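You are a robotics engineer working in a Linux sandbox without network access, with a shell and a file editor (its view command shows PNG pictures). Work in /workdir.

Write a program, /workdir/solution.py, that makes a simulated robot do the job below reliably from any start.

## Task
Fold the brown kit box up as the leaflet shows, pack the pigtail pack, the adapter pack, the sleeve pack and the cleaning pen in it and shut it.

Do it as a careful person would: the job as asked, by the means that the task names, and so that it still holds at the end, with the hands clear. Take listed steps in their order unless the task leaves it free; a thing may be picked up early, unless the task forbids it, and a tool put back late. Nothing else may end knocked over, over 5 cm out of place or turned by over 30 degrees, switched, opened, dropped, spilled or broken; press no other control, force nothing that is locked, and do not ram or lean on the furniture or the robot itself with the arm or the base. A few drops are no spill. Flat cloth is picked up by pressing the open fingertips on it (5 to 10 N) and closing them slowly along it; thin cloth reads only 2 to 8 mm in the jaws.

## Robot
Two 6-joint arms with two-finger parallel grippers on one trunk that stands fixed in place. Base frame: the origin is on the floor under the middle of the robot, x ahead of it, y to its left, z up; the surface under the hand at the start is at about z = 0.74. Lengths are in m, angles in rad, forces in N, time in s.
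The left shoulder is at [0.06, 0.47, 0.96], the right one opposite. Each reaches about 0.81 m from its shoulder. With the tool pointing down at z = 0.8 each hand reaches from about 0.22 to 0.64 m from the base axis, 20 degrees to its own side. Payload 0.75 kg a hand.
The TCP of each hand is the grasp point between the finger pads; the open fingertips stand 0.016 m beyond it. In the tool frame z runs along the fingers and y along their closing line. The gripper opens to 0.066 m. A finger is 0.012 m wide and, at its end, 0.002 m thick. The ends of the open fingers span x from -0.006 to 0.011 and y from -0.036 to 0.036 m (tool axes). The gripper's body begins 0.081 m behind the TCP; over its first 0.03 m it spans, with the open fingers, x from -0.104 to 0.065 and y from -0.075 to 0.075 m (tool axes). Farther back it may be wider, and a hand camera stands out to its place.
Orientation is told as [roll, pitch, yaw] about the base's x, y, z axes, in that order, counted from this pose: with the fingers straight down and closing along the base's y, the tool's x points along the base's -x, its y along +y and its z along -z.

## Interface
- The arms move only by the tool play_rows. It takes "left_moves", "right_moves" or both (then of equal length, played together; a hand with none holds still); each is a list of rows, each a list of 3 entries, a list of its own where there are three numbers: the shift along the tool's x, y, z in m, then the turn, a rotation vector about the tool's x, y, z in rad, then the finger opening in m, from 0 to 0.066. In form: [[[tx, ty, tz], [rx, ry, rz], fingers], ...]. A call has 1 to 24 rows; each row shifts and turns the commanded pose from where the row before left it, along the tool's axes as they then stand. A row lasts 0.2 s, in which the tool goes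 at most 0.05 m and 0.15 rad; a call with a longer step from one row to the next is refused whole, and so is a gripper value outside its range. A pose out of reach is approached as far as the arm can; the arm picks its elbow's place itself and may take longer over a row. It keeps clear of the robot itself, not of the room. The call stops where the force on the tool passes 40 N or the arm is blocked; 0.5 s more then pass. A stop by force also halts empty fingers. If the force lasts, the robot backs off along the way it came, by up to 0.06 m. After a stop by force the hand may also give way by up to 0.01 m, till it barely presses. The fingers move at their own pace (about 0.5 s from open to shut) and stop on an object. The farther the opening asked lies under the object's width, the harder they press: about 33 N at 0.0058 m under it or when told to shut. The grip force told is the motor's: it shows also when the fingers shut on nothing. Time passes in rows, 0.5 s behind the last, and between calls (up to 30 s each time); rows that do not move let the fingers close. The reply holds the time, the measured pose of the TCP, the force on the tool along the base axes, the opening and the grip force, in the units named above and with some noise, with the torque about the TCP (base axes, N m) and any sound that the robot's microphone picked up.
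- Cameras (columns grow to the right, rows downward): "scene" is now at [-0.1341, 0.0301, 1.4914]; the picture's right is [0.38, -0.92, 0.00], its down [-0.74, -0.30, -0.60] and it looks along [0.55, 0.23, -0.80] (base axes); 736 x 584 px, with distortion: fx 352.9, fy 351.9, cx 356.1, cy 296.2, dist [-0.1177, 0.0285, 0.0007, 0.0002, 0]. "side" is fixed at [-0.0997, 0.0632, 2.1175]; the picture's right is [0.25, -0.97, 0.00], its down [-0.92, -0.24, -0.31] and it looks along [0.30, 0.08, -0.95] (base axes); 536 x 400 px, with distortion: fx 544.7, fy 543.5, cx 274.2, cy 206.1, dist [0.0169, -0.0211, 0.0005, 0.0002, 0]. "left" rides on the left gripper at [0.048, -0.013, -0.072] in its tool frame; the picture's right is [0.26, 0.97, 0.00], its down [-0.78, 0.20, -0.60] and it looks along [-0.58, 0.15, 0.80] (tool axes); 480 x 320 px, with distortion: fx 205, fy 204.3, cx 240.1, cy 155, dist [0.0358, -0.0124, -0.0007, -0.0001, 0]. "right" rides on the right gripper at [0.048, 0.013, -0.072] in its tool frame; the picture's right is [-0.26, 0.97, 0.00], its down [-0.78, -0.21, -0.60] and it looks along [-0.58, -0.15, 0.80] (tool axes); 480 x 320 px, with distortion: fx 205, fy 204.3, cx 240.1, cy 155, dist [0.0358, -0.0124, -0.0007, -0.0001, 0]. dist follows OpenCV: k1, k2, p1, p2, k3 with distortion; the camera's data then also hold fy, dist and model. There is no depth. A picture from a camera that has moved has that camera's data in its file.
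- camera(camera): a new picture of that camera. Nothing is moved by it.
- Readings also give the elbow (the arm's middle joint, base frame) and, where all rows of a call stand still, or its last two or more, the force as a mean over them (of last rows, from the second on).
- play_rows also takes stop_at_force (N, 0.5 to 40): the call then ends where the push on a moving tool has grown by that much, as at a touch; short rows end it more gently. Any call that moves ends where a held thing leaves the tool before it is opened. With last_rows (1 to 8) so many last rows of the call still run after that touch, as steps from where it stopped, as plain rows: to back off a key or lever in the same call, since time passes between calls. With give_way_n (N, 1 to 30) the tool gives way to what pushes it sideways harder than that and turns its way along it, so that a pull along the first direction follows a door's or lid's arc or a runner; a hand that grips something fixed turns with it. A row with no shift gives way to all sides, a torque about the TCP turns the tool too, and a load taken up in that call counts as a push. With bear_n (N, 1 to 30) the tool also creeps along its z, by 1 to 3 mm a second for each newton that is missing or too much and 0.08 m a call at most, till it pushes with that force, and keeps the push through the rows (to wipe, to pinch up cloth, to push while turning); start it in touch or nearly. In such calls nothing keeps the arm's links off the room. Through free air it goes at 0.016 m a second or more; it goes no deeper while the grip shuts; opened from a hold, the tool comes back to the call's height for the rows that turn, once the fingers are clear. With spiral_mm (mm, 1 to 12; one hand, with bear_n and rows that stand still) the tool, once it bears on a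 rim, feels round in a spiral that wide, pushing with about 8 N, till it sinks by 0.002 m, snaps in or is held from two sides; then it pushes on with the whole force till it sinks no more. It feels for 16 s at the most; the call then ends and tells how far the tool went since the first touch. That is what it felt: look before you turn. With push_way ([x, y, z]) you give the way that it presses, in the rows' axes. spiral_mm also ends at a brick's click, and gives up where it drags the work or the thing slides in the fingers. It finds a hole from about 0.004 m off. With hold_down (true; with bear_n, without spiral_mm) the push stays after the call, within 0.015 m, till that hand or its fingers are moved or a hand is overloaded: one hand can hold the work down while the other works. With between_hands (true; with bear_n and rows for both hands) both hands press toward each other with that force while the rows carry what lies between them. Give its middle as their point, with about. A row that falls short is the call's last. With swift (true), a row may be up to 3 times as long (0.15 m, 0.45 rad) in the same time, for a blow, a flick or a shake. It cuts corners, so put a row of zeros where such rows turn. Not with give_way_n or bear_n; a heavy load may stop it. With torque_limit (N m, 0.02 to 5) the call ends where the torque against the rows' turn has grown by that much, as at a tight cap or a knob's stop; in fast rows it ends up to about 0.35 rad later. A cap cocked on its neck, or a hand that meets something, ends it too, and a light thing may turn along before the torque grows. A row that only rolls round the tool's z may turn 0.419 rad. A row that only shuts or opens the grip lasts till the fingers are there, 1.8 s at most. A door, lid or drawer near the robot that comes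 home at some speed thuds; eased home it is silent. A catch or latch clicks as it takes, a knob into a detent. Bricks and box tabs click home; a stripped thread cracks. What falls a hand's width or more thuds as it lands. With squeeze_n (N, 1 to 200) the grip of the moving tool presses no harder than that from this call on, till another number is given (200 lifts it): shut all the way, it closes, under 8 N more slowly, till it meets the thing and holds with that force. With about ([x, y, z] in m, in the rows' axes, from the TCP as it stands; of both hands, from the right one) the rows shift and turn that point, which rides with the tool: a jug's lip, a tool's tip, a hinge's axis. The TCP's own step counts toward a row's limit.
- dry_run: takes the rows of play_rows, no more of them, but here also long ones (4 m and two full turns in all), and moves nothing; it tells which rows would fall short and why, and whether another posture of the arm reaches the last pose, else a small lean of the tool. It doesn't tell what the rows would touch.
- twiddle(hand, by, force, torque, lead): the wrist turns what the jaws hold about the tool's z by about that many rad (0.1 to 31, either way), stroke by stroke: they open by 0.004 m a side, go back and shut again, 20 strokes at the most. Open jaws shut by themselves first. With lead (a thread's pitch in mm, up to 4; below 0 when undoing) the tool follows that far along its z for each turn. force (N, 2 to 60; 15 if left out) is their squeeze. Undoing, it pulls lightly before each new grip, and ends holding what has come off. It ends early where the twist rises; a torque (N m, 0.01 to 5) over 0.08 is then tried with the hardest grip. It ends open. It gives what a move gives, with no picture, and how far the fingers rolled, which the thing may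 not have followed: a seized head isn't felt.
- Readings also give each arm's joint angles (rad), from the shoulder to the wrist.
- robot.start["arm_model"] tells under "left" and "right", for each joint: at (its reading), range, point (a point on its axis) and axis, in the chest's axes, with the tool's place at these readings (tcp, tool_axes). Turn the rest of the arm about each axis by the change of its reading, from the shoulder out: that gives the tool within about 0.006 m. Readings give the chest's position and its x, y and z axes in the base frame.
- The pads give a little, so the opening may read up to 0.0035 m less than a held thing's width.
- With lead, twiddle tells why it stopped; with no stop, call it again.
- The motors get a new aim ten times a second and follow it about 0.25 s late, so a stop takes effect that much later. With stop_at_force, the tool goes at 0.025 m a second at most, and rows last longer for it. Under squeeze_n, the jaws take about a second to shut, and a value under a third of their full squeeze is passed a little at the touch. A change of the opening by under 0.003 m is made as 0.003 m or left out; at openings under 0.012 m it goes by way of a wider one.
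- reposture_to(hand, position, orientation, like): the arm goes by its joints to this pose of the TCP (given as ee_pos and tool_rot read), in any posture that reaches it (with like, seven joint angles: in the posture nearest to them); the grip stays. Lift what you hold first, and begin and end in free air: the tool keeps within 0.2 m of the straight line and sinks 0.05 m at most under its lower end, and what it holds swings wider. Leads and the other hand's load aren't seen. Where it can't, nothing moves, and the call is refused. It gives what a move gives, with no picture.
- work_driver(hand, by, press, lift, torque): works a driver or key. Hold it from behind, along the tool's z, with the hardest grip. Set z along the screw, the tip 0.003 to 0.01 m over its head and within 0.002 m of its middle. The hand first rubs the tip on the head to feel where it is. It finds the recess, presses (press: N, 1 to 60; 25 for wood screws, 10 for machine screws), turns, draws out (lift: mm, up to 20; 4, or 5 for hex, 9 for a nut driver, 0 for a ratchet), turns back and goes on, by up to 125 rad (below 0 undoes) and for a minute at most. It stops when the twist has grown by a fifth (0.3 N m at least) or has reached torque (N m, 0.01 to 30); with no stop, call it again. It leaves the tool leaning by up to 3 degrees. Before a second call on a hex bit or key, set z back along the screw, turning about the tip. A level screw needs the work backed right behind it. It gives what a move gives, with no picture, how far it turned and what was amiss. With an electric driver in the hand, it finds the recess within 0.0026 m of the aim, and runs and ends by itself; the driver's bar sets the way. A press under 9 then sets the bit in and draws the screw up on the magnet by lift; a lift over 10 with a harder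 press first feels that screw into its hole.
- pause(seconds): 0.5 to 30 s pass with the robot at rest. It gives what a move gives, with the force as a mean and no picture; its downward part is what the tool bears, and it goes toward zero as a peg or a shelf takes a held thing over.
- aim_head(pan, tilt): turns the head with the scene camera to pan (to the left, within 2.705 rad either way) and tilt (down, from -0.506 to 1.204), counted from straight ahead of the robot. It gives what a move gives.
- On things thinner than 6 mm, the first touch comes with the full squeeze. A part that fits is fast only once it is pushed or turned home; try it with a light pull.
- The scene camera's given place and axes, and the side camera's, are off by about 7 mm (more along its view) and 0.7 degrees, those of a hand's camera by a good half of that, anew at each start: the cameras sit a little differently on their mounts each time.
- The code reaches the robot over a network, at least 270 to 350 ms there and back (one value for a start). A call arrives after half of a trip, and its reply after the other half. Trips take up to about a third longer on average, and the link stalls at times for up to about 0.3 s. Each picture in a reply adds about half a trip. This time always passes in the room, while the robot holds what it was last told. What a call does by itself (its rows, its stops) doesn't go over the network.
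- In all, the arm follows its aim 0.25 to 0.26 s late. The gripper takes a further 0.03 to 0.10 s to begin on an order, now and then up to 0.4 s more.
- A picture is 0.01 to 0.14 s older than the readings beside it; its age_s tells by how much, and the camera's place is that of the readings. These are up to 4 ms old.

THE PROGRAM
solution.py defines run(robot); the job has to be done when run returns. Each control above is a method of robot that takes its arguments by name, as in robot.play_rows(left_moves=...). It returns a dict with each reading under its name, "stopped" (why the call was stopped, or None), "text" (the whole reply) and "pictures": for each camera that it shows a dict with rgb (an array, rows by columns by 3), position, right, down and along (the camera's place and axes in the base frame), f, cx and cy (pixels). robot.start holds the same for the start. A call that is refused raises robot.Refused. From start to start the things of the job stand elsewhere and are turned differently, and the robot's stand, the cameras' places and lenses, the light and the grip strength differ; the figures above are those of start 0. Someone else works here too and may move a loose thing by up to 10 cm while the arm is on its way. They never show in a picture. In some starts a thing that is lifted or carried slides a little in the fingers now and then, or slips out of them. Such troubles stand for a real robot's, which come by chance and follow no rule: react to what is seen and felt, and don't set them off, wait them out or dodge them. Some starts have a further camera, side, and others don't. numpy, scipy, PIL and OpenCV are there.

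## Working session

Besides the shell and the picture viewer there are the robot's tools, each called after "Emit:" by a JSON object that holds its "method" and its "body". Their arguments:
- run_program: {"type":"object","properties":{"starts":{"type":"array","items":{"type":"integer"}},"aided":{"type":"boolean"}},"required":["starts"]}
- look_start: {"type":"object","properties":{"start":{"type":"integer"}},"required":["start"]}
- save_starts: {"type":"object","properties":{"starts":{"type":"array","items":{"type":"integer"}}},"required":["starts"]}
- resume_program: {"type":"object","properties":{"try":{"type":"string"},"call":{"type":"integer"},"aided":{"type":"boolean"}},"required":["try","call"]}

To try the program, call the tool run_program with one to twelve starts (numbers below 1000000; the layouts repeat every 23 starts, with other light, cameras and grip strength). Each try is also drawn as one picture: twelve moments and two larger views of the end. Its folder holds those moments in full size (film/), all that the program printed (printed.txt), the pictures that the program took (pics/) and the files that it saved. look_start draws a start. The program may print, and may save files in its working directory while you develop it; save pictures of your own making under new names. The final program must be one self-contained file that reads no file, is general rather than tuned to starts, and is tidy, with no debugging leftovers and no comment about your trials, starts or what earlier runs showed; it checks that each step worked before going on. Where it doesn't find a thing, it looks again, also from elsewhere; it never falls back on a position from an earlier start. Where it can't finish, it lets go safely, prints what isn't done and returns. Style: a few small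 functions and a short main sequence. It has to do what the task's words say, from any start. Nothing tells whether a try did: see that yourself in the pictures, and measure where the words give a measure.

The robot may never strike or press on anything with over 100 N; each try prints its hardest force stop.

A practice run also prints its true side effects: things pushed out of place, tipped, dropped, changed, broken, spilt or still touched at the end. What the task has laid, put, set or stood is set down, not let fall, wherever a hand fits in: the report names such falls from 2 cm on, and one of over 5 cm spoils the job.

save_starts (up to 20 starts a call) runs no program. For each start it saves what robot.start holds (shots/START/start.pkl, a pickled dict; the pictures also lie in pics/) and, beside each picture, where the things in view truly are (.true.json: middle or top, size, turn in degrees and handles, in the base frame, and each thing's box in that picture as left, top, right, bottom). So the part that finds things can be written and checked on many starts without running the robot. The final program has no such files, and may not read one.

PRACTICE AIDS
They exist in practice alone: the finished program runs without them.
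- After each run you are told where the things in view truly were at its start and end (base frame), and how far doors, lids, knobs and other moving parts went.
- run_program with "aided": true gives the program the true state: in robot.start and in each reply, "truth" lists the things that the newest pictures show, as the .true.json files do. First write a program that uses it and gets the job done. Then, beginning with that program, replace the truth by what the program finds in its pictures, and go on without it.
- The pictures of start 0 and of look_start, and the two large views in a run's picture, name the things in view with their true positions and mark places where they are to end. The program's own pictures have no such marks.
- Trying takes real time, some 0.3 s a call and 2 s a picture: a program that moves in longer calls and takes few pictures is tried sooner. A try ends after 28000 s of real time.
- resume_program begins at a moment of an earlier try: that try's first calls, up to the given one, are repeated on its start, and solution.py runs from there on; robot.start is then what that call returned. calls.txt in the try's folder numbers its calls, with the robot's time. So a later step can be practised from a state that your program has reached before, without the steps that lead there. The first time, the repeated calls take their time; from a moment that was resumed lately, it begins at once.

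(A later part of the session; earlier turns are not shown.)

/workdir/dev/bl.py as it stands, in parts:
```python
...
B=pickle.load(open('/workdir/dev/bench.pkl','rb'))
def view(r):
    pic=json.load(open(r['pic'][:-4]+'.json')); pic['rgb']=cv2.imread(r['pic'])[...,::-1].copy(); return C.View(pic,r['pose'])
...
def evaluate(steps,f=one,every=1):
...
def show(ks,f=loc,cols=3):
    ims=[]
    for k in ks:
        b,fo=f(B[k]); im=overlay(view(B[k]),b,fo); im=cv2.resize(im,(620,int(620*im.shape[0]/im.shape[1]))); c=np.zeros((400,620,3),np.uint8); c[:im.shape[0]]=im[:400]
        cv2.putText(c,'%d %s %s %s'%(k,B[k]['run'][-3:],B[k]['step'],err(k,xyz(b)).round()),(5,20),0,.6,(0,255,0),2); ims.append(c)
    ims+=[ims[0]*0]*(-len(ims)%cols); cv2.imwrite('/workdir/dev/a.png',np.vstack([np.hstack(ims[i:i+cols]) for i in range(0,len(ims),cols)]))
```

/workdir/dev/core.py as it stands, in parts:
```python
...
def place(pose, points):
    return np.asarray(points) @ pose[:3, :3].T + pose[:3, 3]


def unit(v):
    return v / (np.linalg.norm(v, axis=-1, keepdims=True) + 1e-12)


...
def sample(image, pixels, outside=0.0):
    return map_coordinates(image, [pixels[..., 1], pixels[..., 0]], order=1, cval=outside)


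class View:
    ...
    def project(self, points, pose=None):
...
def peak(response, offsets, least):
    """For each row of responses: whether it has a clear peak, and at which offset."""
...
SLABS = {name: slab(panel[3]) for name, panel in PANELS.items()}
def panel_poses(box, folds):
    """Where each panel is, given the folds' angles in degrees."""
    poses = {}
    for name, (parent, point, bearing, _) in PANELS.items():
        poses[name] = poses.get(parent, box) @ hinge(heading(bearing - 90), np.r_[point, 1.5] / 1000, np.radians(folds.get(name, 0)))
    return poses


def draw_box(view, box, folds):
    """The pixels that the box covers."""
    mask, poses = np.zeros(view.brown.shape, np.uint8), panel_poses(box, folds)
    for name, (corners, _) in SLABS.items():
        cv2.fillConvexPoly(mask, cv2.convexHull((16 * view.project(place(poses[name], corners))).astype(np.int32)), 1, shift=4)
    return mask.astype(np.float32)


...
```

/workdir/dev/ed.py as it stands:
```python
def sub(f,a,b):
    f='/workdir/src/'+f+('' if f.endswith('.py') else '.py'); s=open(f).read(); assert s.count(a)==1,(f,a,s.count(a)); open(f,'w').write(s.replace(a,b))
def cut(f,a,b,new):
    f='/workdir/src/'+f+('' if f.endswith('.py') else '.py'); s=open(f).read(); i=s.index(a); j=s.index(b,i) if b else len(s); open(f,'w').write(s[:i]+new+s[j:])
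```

View /workdir/dev/a.png

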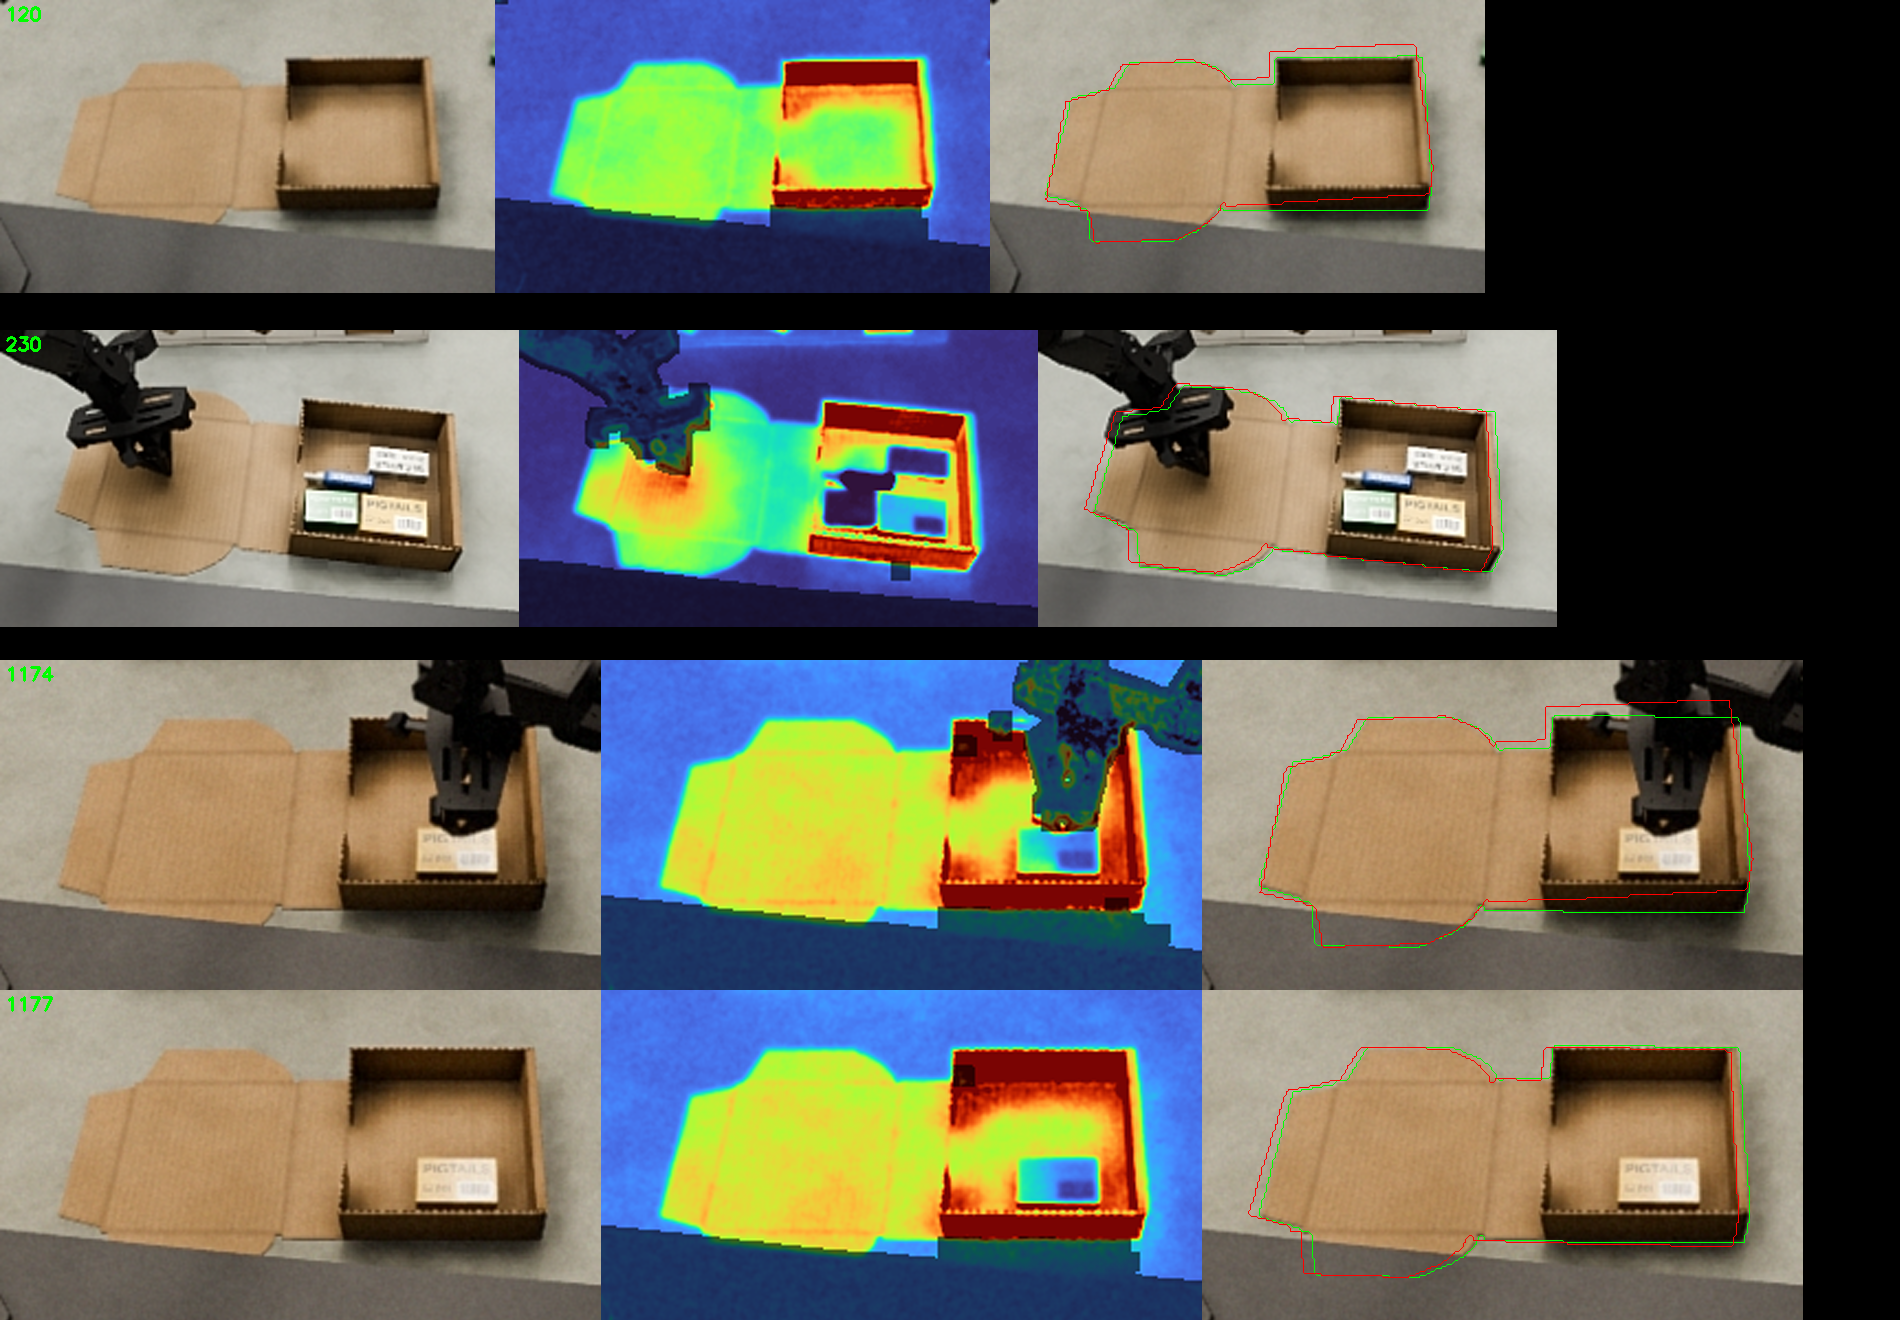

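```bash
cd /workdir; grep -n "fit_box\|match_outline\|card_map\|\.brown" src/*.py | cut -c1-170; cd dev; cat > v1.py <<'E'
from bl import *
from core import *
import core as C
def mk(q,add):
  def match_outline(view, box, folds, reach):
    mask, poses, offsets, matches = draw_box(view, box, folds), panel_poses(box, folds), np.arange(-reach, reach + 0.1, 0.5), {}
    seen=view.brown[mask>view.hidden]
    brown=np.minimum(view.brown,np.percentile(seen,q)+add) if len(seen) else view.brown
    for name, (corners, rim) in SLABS.items():
        pixels, ahead = view.project(place(poses[name], rim)).transpose(1, 0, 2)
        across = unit(ahead - pixels)[:, ::-1] * (1, -1)
        hull = view.project(place(poses[name], corners))
        across *= np.sign(((pixels - hull.mean(0)) * across).sum(1, keepdims=True))
        outermost = ((hull - pixels[:, None]) * across[:, None]).sum(2).max(1) < 0.1
        free = outermost & (sample(mask, pixels + 2.5 * across, 1) + sample(mask, pixels + 5 * across, 1) == 0)
        line, side = pixels[:, None] + offsets[:, None] * across[:, None], 1.5 * across[:, None]
        step = sample(brown, line - side) - sample(brown, line + side)
        step[sample(view.hidden, line - side, 1) + sample(view.hidden, line + side, 1) > 0] = 0
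        clear, offset = peak(step, offsets, 0.06)
        matches[name] = np.c_[rim[:, 0], pixels + offset[:, None] * across, across][free & clear]
    return matches
  return match_outline
if __name__=='__main__':
  for q,add in ((50,0),(50,0.04)):
    C.match_outline=mk(q,add); print(q,add)
    E=evaluate(['far_side','fold_ears','lock_front','pack','fold_flap','far_wing','near_wing','lift_lid'])
    print([(k,e.round()) for k,e in E.items() if np.hypot(*e[:2])>8])
E
OMP_NUM_THREADS=1 python3 v1.py
```

```text
src/30_view.py:25:        self.brown = (red - blue) / (red + blue + 12)
src/30_view.py:28:        dark = ((light < np.where(self.near_platform(), 0.72, 0.4) * np.percentile(light, 85)) & (self.brown < 0.2) | (light < 22)).astype(np.uint8)
src/30_view.py:34:        rows, columns = np.indices(self.brown.shape)
src/40_blank.py:45:    step = sample(view.brown, line - side) - sample(view.brown, line + side)
src/40_blank.py:71:    return (np.clip(sample(view.brown, inner) - sample(view.brown, outer), -0.15, 0.15) * seen).sum()
src/45_box.py:54:    mask, poses = np.zeros(view.brown.shape, np.uint8), panel_poses(box, folds)
src/45_box.py:60:def match_outline(view, box, folds, reach):
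src/45_box.py:71:        step = sample(view.brown, line - side) - sample(view.brown, line + side)
src/45_box.py:78:def fit_box(views, box, folds, loose, reaches=(10, 6, 3, 2)):
src/45_box.py:91:        matches = [match_outline(view, *unpack(x), reach) for view in views]
src/45_box.py:103:def card_map(view):
src/45_box.py:106:    table = np.median(sample(view.brown, pixels)[sample(view.hidden, pixels, 1) == 0])
src/45_box.py:107:    return (np.clip((view.brown - table) / 0.12, 0, 1) - 0.5) * (1 - view.hidden)
src/45_box.py:114:    brown, found = sample(card_map(view), view.project(grid)).astype(np.float32), []
src/45_box.py:131:        fits += [fit_box([view], start, folds, list(guess)) for start in (before, search_box(view, before, folds, turns))]
src/45_box.py:132:    brown = card_map(view)
src/55_items.py:18:    brown = cv2.GaussianBlur(view.brown, (0, 0), 1.5)
50 0
far_side   n= 83 median [ 1.1 -0.4  0.4] 90%: 6.2 mm 1.1 deg; >5: 33 >8: 0 >12: 0
fold_ears  n=177 median [ 1.1 -0.2  0.1] 90%: 2.0 mm 0.5 deg; >5: 0 >8: 0 >12: 0
lock_front n=122 median [ 0.4 -0.1  0.3] 90%: 3.2 mm 0.9 deg; >5: 3 >8: 3 >12: 2
pack       n=331 median [ 0.3 -0.3 -0.1] 90%: 2.3 mm 0.7 deg; >5: 0 >8: 0 >12: 0
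fold_flap  n=155 median [ 0.5  0.8 -0.2] 90%: 4.4 mm 0.7 deg; >5: 3 >8: 0 >12: 0
far_wing   n= 81 median [1.3 0.9 0.1] 90%: 5.7 mm 1.0 deg; >5: 11 >8: 1 >12: 0
near_wing  n=123 median [1.1 1.2 0.3] 90%: 4.4 mm 0.7 deg; >5: 11 >8: 0 >12: 0
lift_lid   n= 61 median [ 0.8  1.  -0.2] 90%: 7.5 mm 4.9 deg; >5: 14 >8: 4 >12: 0
0.39 s each
[(40, array([ 3., 14.,  1.])), (78, array([ 6.,  6., -5.])), (415, array([10.,  6., -5.])), (648, array([9., 1., 1.])), (655, array([ 8.,  6., -5.])), (892, array([ 7.,  7., -4.])), (1273, array([ 3., 11.,  2.])), (1454, array([ 4., 13.,  2.]))]
50 0.04
far_side   n= 83 median [ 1.2 -0.2  0.3] 90%: 5.9 mm 1.0 deg; >5: 25 >8: 0 >12: 0
fold_ears  n=177 median [ 0.6 -0.1  0.1] 90%: 1.4 mm 0.5 deg; >5: 0 >8: 0 >12: 0
lock_front n=122 median [0.1 0.  0.2] 90%: 2.6 mm 0.8 deg; >5: 1 >8: 1 >12: 1
pack       n=331 median [ 0.   0.  -0.1] 90%: 2.0 mm 0.8 deg; >5: 0 >8: 0 >12: 0
fold_flap  n=155 median [ 0.4  0.9 -0.2] 90%: 4.4 mm 0.7 deg; >5: 4 >8: 0 >12: 0
far_wing   n= 81 median [1.4 1.1 0.1] 90%: 6.4 mm 1.1 deg; >5: 13 >8: 2 >12: 0
near_wing  n=123 median [1.4 1.2 0.4] 90%: 4.4 mm 0.8 deg; >5: 11 >8: 0 >12: 0
lift_lid   n= 61 median [ 0.6  1.1 -0.3] 90%: 6.7 mm 5.2 deg; >5: 14 >8: 3 >12: 0
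0.40 s each
[(40, array([ 2., 15.,  1.])), (78, array([ 5.,  6., -5.])), (415, array([ 8.,  7., -5.])), (647, array([8., 2., 1.])), (648, array([9., 1., 1.])), (655, array([-1., 10., -7.]))]
```

```bash
cd /workdir/dev; python3 - <<'E'
from ed import *
sub('45_box.py','''np.arange(-reach, reach + 0.1, 0.5), {}
    for name, (corners, rim) in SLABS.items():''','''np.arange(-reach, reach + 0.1, 0.5), {}
    seen = view.brown[mask > view.hidden]
    brown = np.minimum(view.brown, np.median(seen) + 0.03 if len(seen) else 0)  # shaded card looks browner still
    for name, (corners, rim) in SLABS.items():''')
sub('45_box.py','''        step = sample(view.brown, line - side) - sample(view.brown, line + side)''','''        step = sample(brown, line - side) - sample(brown, line + side)''')
E
cd ..; ./mk.py >/dev/null; cd dev; OMP_NUM_THREADS=1 python3 - <<'E'
from bl import *
E=evaluate(['place','far_side','near_side','fold_ears','crease','lock_front'])
print([(k,e.round()) for k,e in E.items() if np.hypot(*e[:2])>7])
show([40,1273,1454,647,648]+[k for k,e in E.items() if B[k]['step']=='far_side' and np.hypot(*e[:2])>5.5][:1])
E
cat ../src/60_fold.py ../src/65_front.py
```

```text
place      n= 74 median [ 0.   0.4 -0.2] 90%: 1.5 mm 0.6 deg; >5: 0 >8: 0 >12: 0
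far_side   n= 83 median [ 1.2 -0.2  0.3] 90%: 5.9 mm 1.0 deg; >5: 25 >8: 0 >12: 0
near_side  n=111 median [1.1 0.3 0.1] 90%: 1.9 mm 0.6 deg; >5: 0 >8: 0 >12: 0
fold_ears  n=177 median [ 0.7 -0.1  0.1] 90%: 1.5 mm 0.5 deg; >5: 0 >8: 0 >12: 0
crease     n= 94 median [0.3 0.1 0. ] 90%: 1.1 mm 0.5 deg; >5: 0 >8: 0 >12: 0
lock_front n=122 median [ 0.2 -0.   0.2] 90%: 2.8 mm 0.8 deg; >5: 1 >8: 1 >12: 1
0.35 s each
[(40, array([ 3., 15.,  1.])), (591, array([7., 0., 2.]))]


# ---------------------------------------------------------------- folding a panel that lies flat

def crease_frame(box, name, along=0):
    """The frame on the table under a flat panel's hinge, with x across the panel."""
    _, point, bearing, _ = PANELS[name]
    return box @ frame(turn(Z * np.radians(bearing)), np.r_[point, 0] / 1000) @ frame(position=Y * along / 1000)


def sprung_back(angle):
    """The angle that a crease keeps after it was bent to an angle."""
    return 0.57 * (angle - 11)


def finger(base, attitude, x, z, lean=5, push=(0, 0, 0), grip=56, outer=1):
    """The mark for the outer (or the inner) fingertip at a point of a crease's frame, leant from an attitude toward the hinge."""
    rotation = turn(Y * np.radians(lean)) @ attitude
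    return pushing(spot(base, (x, 0, z), rotation, outer * grip / 2 * np.sign(rotation[0, 1])), base, push, grip / 1000)


def stroke(rig, arm, base, attitude, lean, width, angle, force, push):
    """Bear on a panel's edge with one finger and carry it up without a halt. Tells whether the finger still feels it."""
    mark, outside = partial(finger, base, attitude, lean=lean), arm.goal
    seat = [mark(width, -0.5, push=(-part * force, 0, -3)) for part in (0, 1)]
    work(rig, arm, [Mark(frame(position=-0.0125 * Z) @ outside, -3 * Z), *seat], 4, wait=1)
    shift = np.clip(1000 * (place(arm.pose, Z * TIP) - place(arm.goal, Z * TIP)) @ base[:3, 0] + 1.5, -10, 0)
    snap(rig, 'seated gf %.1f shift %.1f' % (arm.grip_force, shift), arm, base, ())
    arc = np.linspace(0, angle, angle // 4)[1:]
    work(rig, arm, [mark(width * cos(a) + shift, width * sin(a), push=(-np.interp(a, (22, 36), (force, push)), 0, 0)) for a in arc], 8)
    kept = arm.grip_force > 0.6
    snap(rig, 'lifted gf %.1f' % arm.grip_force, arm, base, ())
    work(rig, arm, [mark(width * cos(angle) + shift, width * sin(angle)), frame(position=Z * (width * sin(angle) - 12) / 1000) @ outside, outside], 10)
    return kept


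def lift(rig, arm, name, width, attitude, along=0, angle=44, lean=5, clear=9, push=6):
    """Lift a panel's edge so that its crease sets a little; the other hand holds the box down."""
    for force in (10.7, 11, 12, 12, 14, 14):
        brace(rig, other(rig, arm), crease_frame(rig.box, name))
        locate(rig)
        base = crease_frame(rig.box, name, along)
        hop(rig, arm, finger(base, attitude, width + clear, 12, lean).pose, 0.056)
        if stroke(rig, arm, base, attitude, lean, width, angle, force, push):
            return snap(rig, 'set', arm, base)
        rig.go(arm, raised(arm.goal, 85))
        locate(rig)
        bring(rig, rig.site, rig.holder, within=0.01)
    raise Failed(f"the {name} could not be lifted")


def push_over(rig, arm, base, width, attitude, angle, leans):
    """Get a finger under a lifted panel and push it round its hinge. Tells whether the finger felt it when about upright."""
    mark = partial(finger, base, attitude)

    def under(a, force=3):
        radius = width - min(0.3 * a, 11)
        x, z = radius * cos(a) + 1.5 * sin(a), 1.5 + radius * sin(a) - 1.5 * cos(a)
        push = -force * sin(a) - np.interp(a, (30, 60), (6, 0)) * (force > 0), 0, force * cos(a) * (a > 10)
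        return mark(x, max(z, 3), np.interp(a, (0, angle), leans), push)

    angles = np.linspace(0, angle, angle // 8)
    arc, upright = [under(a) for a in angles], np.sum(angles + leans[1] < 125)
    work(rig, arm, [mark(width + 10, 3, leans[0]), mark(width, 2, leans[0], (0, 0, -2))] + arc[:upright], 8, wait=1)
    felt = arm.grip_force > 0.35
    snap(rig, 'upright gf %.1f' % arm.grip_force, arm, base, ())
    if felt:
        work(rig, arm, arc[upright:] + [under(angle, 9)] * (angle > 160), 8, wait=1)
    snap(rig, 'folded gf %.1f' % arm.grip_force, arm, base)
    start = angle if felt else angles[upright - 1]
    work(rig, arm, [under(a, 0) for a in np.linspace(start, 0.5 * angle, 6)] + [mark(width * cos(0.5 * angle) + 22, width - 8, leans[0])], 12)
    return felt


def fold(rig, name, width, spin, angle, along=(0, 0), roll=0, leans=(8, 8)):
    """Lift a flat panel with the left hand at one place along its crease, and push it over at another."""
    def pushed():
        return push_over(rig, rig.left, crease_frame(rig.box, name, along[1]), width, tool(spin, roll, -spin), angle, leans)

    ajar = name in rig.folds
    if ajar:
        hop(rig, rig.left, finger(crease_frame(rig.box, name, along[1]), tool(spin), width + 10, 12).pose, 0.056)
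    if not (ajar and pushed()):
        lift(rig, rig.left, name, width, tool(spin), along[0])
        rig.folds[name] = 20
        require(pushed(), f"the {name} slipped off the finger")
    rig.folds[name] = sprung_back(angle)
    aside(rig, rig.left)
    snap(rig, name, rig.left)


# ---------------------------------------------------------------- sides and ears

FRONT_END = Hold("right", (0, -178, 6), tool(-10, 38, 80), 16)
FLOOR_FRONT = Hold("right", (0, -72, 6), tool(-10, 38, 80))
BACK_WALL = Hold("left", (70, 120, 6), tool(0, 20, -90), 14)
LID = Hold("left", (0, 230, 6), tool(0, 25, -90), 14)


def side_site(rig, end):
    s = ENDS[end]
    edge = finger(crease_frame(np.eye(4), end + " side", 20 * s), tool(90 * s), 61, 0).pose
    return Site(0.372 - 0.027 * s, 0.195, [(rig.left, edge, 0.056), FLOOR_FRONT.on(rig)])


def place_blank(rig):
    bring(rig, side_site(rig, "far"), FRONT_END, BACK_WALL)


def raise_side(rig, end):
    s = ENDS[end]
    bring(rig, side_site(rig, end), FLOOR_FRONT, LID)
    fold(rig, end + " side", 53.2, 90 * s, 132, (-20 * s, 20 * s))


def fold_ear(rig, arm, sx, sy, angle):
    """Sweep an ear round with one finger, then squeeze it toward its side so that it stays in."""
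    def behind(a, upright, gap, grip):
        up, inward = np.array([sx * cos(upright), 0, sin(upright)]), np.array([-sx * sin(upright), 0, cos(upright)])
        way, back = cos(a) * sy * Y + sin(a) * inward, sin(a) * sy * Y - cos(a) * inward
        point = np.array([sx * 91.5, sy * 88.2, 1.5]) + 26 * up + 35 * way + gap * back
        return Mark(spot(rig.box, point, tool(sx * sy * min(a * 2 / 3, 90)), sy * grip / 2), grip=grip / 1000)

    hop(rig, arm, behind(0, 72, 33, 66).pose, OPEN)
    stages = np.array([(0, 72, 16, 66), (90, 72, 9, 62), (135, 78, 4, 40), (150, 86, 3, 26), (168, 90, 2, 13)])
    sweep = [behind(a, *(np.interp(a, stages[:, 0], s) for s in stages.T[1:])) for a in np.linspace(0, angle, angle // 11)]
    rig.move({arm: sweep}, 0.009, wait=1)
    snap(rig, 'ear', arm)
    work(rig, arm, [sweep[-3], raised(sweep[-3].pose, 70)], 8)


def ear_shows(rig, view, name):
    """Whether an ear's top edge draws a line over the floor, as it does once the ear is folded in."""
    edge = np.array([(143, y, 1.5) for y in range(105, 128, 2)]) * (*np.sign(PANELS[name][1]), 1) / 1000
    light, contrasts = np.log(view.colour.sum(2) + 30), []
    for angle in range(50, 106, 3):
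        pixels = view.project(place(panel_poses(rig.box, {**rig.folds, name: angle})[name], edge))
        across = np.arange(-2, 2.1, 0.5)[:, None] * unit(pixels[-1] - pixels[0])[::-1] * (1, -1)
        contrasts.append(np.median(np.ptp(sample(light, pixels[:, None] + across), axis=1)))
    debug('   ear', name, round(max(contrasts), 2))
    return max(contrasts) > 0.35


def fold_ears(rig):
    reach = [(rig.left, spot(np.eye(4), (x, -90, 20), tool()), OPEN) for x in (-131, 131)]
    bring(rig, Site(0.36, 0.195, [FRONT_END.on(rig), *reach]), FRONT_END, LID)
    ears = {f"{end} {part} ear": angle for part, angle in (("front", 122), ("back", 170)) for end in ENDS}
    for name, angle in ears.items():
        locate(rig)
        fold_ear(rig, rig.left, *np.sign(PANELS[name][1]), angle)
        rig.folds[name] = sprung_back(angle)
    withdraw(rig)
    snap(rig, 'ears', rig.left)
    locate(rig)
    view = rig.look()
    require(all(ear_shows(rig, view, name) for name in ears), "an ear is not folded in")


# ---------------------------------------------------------------- the front wall

FLOOR = Hold("left", (0, 10, 6), tool(0, 30, -90))
TRAY = {"near side": 90, "far side": 90, "near front ear": 90, "far front ear": 90, "front wall": 90, "wall top": 90, "inner wall": 90}


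def front_site(rig):
    edge = finger(crease_frame(np.eye(4), "wall top"), tool(90), 66, 0).pose
    return Site(0.36, 0.19, [(rig.right, edge, 0.056), FLOOR.on(rig)])


def lift_inner_wall(rig):
    """Lift the inner wall till it stays ajar; the three panels in a row give way, so it takes a firm push."""
    for push in (7, 10, 12):
        bring(rig, front_site(rig), FLOOR, within=0.012)
        lift(rig, rig.right, "wall top", 57, tool(90), angle=48, push=push)
        rig.go(rig.right, finger(crease_frame(rig.box, "wall top"), tool(90), 80, 25, 52))
        locate(rig, {"wall top": 10}, {"wall top": 35})
        if rig.folds["wall top"] > 7:
            return
    raise Failed("the inner wall does not stay lifted")


def bend_root(rig):
    """Reach under the lifted inner wall and push its root over."""
    right = rig.right
    mark = partial(finger, crease_frame(rig.box, "wall top", -15), tool(90), lean=52)

    def at_root(a, force):
        radius = np.interp(a, (30, 115), (18, 23))
        return mark(radius * cos(a), radius * sin(a), push=(-force * sin(a), 0, force * cos(a)))

    work(rig, right, [mark(66, 4), mark(40, 4), mark(22, 7)], 8)
    snap(rig, 'under gf %.1f' % right.grip_force, right, mark.args[0])
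    work(rig, right, [at_root(a, 9) for a in range(30, 101, 10)], 4, wait=1)
    snap(rig, 'root gf %.1f' % right.grip_force, right, mark.args[0])
    work(rig, right, [at_root(100, 0), mark(15, 22), mark(60, 25)], 8)


def crease_wall_top(rig):
    """Lift the inner wall and push it over close to its root, so that the narrow wall top takes the fold."""
    left, right = rig.arms
    lift_inner_wall(rig)
    let_go(rig, left)
    rig.go(left, spot(rig.box, (20, -126, 16), tool(0, 42, -90)))
    press(rig, left, spot(rig.box, (20, -126, 5), tool(0, 42, -90)), 20)
    bend_root(rig)
    aside(rig, right)
    snap(rig, 'creased', left)
    locate(rig, *({"wall top": angle} for angle in (10, 35, 60)))
    require(rig.folds["wall top"] > 45, "the wall top is not creased")


def pin(rig, x=1.5, z=47, grip=13, push=(0, 0, 0)):
    """The mark for the right hand with one finger outside the upright front wall and the other over its top."""
    return finger(crease_frame(rig.box, "front wall", -15), tool(90), x, z, 58, push, grip)


def front_angle(rig):
    """Look how far the front wall stands up."""
    locate(rig, *({"front wall": angle} for angle in (0, 22, 48)))
    return rig.folds["front wall"]


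def raise_front(rig):
    """Push the front wall upright, open the fingers over its top and pin that in their V."""
    right = rig.right

    def mark(x, z, a=0):
        return finger(crease_frame(rig.box, "front wall", -15), tool(90), x, z, 50 + a / 11, (-a / 20, 0, 0), max(0, a - 56))

    if front_angle(rig) < 8:
        lift(rig, right, "front wall", 56, tool(90), -15, lean=30, clear=36)
    hop(rig, right, mark(95, 12).pose, 0, 100)
    require(front_angle(rig) >= 8, "the front wall does not stay lifted")
    arc = [mark(42 * cos(a) + 1.5 * sin(a), 1.5 + 42 * sin(a) - 1.5 * cos(a), a) for a in range(10, 91, 10)]
    work(rig, right, [mark(64, 4)] + arc, 8, wait=1)
    snap(rig, 'raised', right)
    work(rig, right, [pin(rig, 1.5, 44, 22, (-3, 0, 0)), pin(rig, push=(-2, 0, -9))], 5, wait=1)
    snap(rig, 'pinned gf %.1f' % right.grip_force, right)
    require(right.width < 0.02 and right.grip_force > 1.5, "the front wall is not pinned")


def pinch_side(rig, end):
    """Stand a side upright between the fingers, so that its ear drops behind the front wall."""
    left = rig.left
    hop(rig, left, spot(rig.box, (ENDS[end] * 91.5, 30, 22), tool(90, 15, -90)), OPEN)
    work(rig, left, [Mark(left.goal, grip=0)], 4, wait=3)
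    require(0.001 < left.width < 0.006, f"the {end} side is not between the fingers")
    set_grip(rig, left, 30)
    snap(rig, 'side', rig.right)


def roll_in(rig):
    """Roll the inner wall over the ears with one finger."""
    base = crease_frame(rig.box, "front wall", 45)

    def on_inner_wall(b, grip, force=3.5, gap=0):
        r = np.interp(b, (0, 60), (40, 44))
        x, z = -6.9 - r * cos(b) - (1.5 + gap) * sin(b), 54.5 - r * sin(b) + (1.5 + gap) * cos(b)
        return finger(base, tool(90), x, z, np.interp(b, (0, 60), (-30, -22)), (force * sin(b), 0, -force * cos(b) - 1), grip, -1)

    hop(rig, rig.left, on_inner_wall(0, 58, 0, 20).pose, 0.058, 100)
    work(rig, rig.left, [on_inner_wall(b, 58) for b in (0, 15, 30, 45)] + [on_inner_wall(64, 44)], 6)
    snap(rig, '64', rig.left, base)


def squeeze_wall(rig):
    """Squeeze the double wall shut; where its tabs stick on the floor, lifting it a little frees them."""
    left, pose = rig.left, rig.left.pose
    for up in (-2, 4, 8):
        work(rig, left, [Mark(pose, up * Z, 0.01)], 3, wait=3)
        debug('   squeezed', up, left.width, left.grip_force)
        if left.width < 0.02:
            break
    work(rig, left, [Mark(pose, -3 * Z)], 3)
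    require(left.width < 0.02, "the inner wall does not go in")
    work(rig, left, [Mark(left.pose, -4 * Z, left.width)], 3, wait=1)
    rig.box = rig.box @ frame(position=Y * (place(np.linalg.solve(rig.box, left.pose), Z * TIP)[1] + 0.0905))
    snap(rig, 'eased gf %.1f' % left.grip_force, left)


def click_in(rig):
    """Hold the double wall shut with the left hand and press its top with the right, till the tabs click into the floor."""
    right = rig.right
    for force in (20, 24, 24):
        work(rig, right, [pin(rig), pin(rig, 7, 50, 26)], 5)
        squeeze_wall(rig)
        work(rig, right, [pin(rig, grip=20, push=(-3, 0, 0)), pin(rig, push=(-3, 0, -force))], 5, wait=2)
        snap(rig, 'pressed', right)
        if "click" in rig.heard:
            break


def lock_front(rig):
    """Raise the front wall, roll the inner wall in and press its tabs into the floor."""
    bring(rig, front_site(rig), FLOOR, within=0.012)
    raise_front(rig)
    for end in ENDS:
        pinch_side(rig, end)
    roll_in(rig)
    click_in(rig)
    withdraw(rig)
    snap(rig, 'rolled', rig.left)
    rig.folds.update(TRAY)
    locate(rig, {"front wall": 90}, {"front wall": 50})
    require(rig.folds["front wall"] > 75, "the front wall does not stay up")
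    rig.folds.update(TRAY)
```

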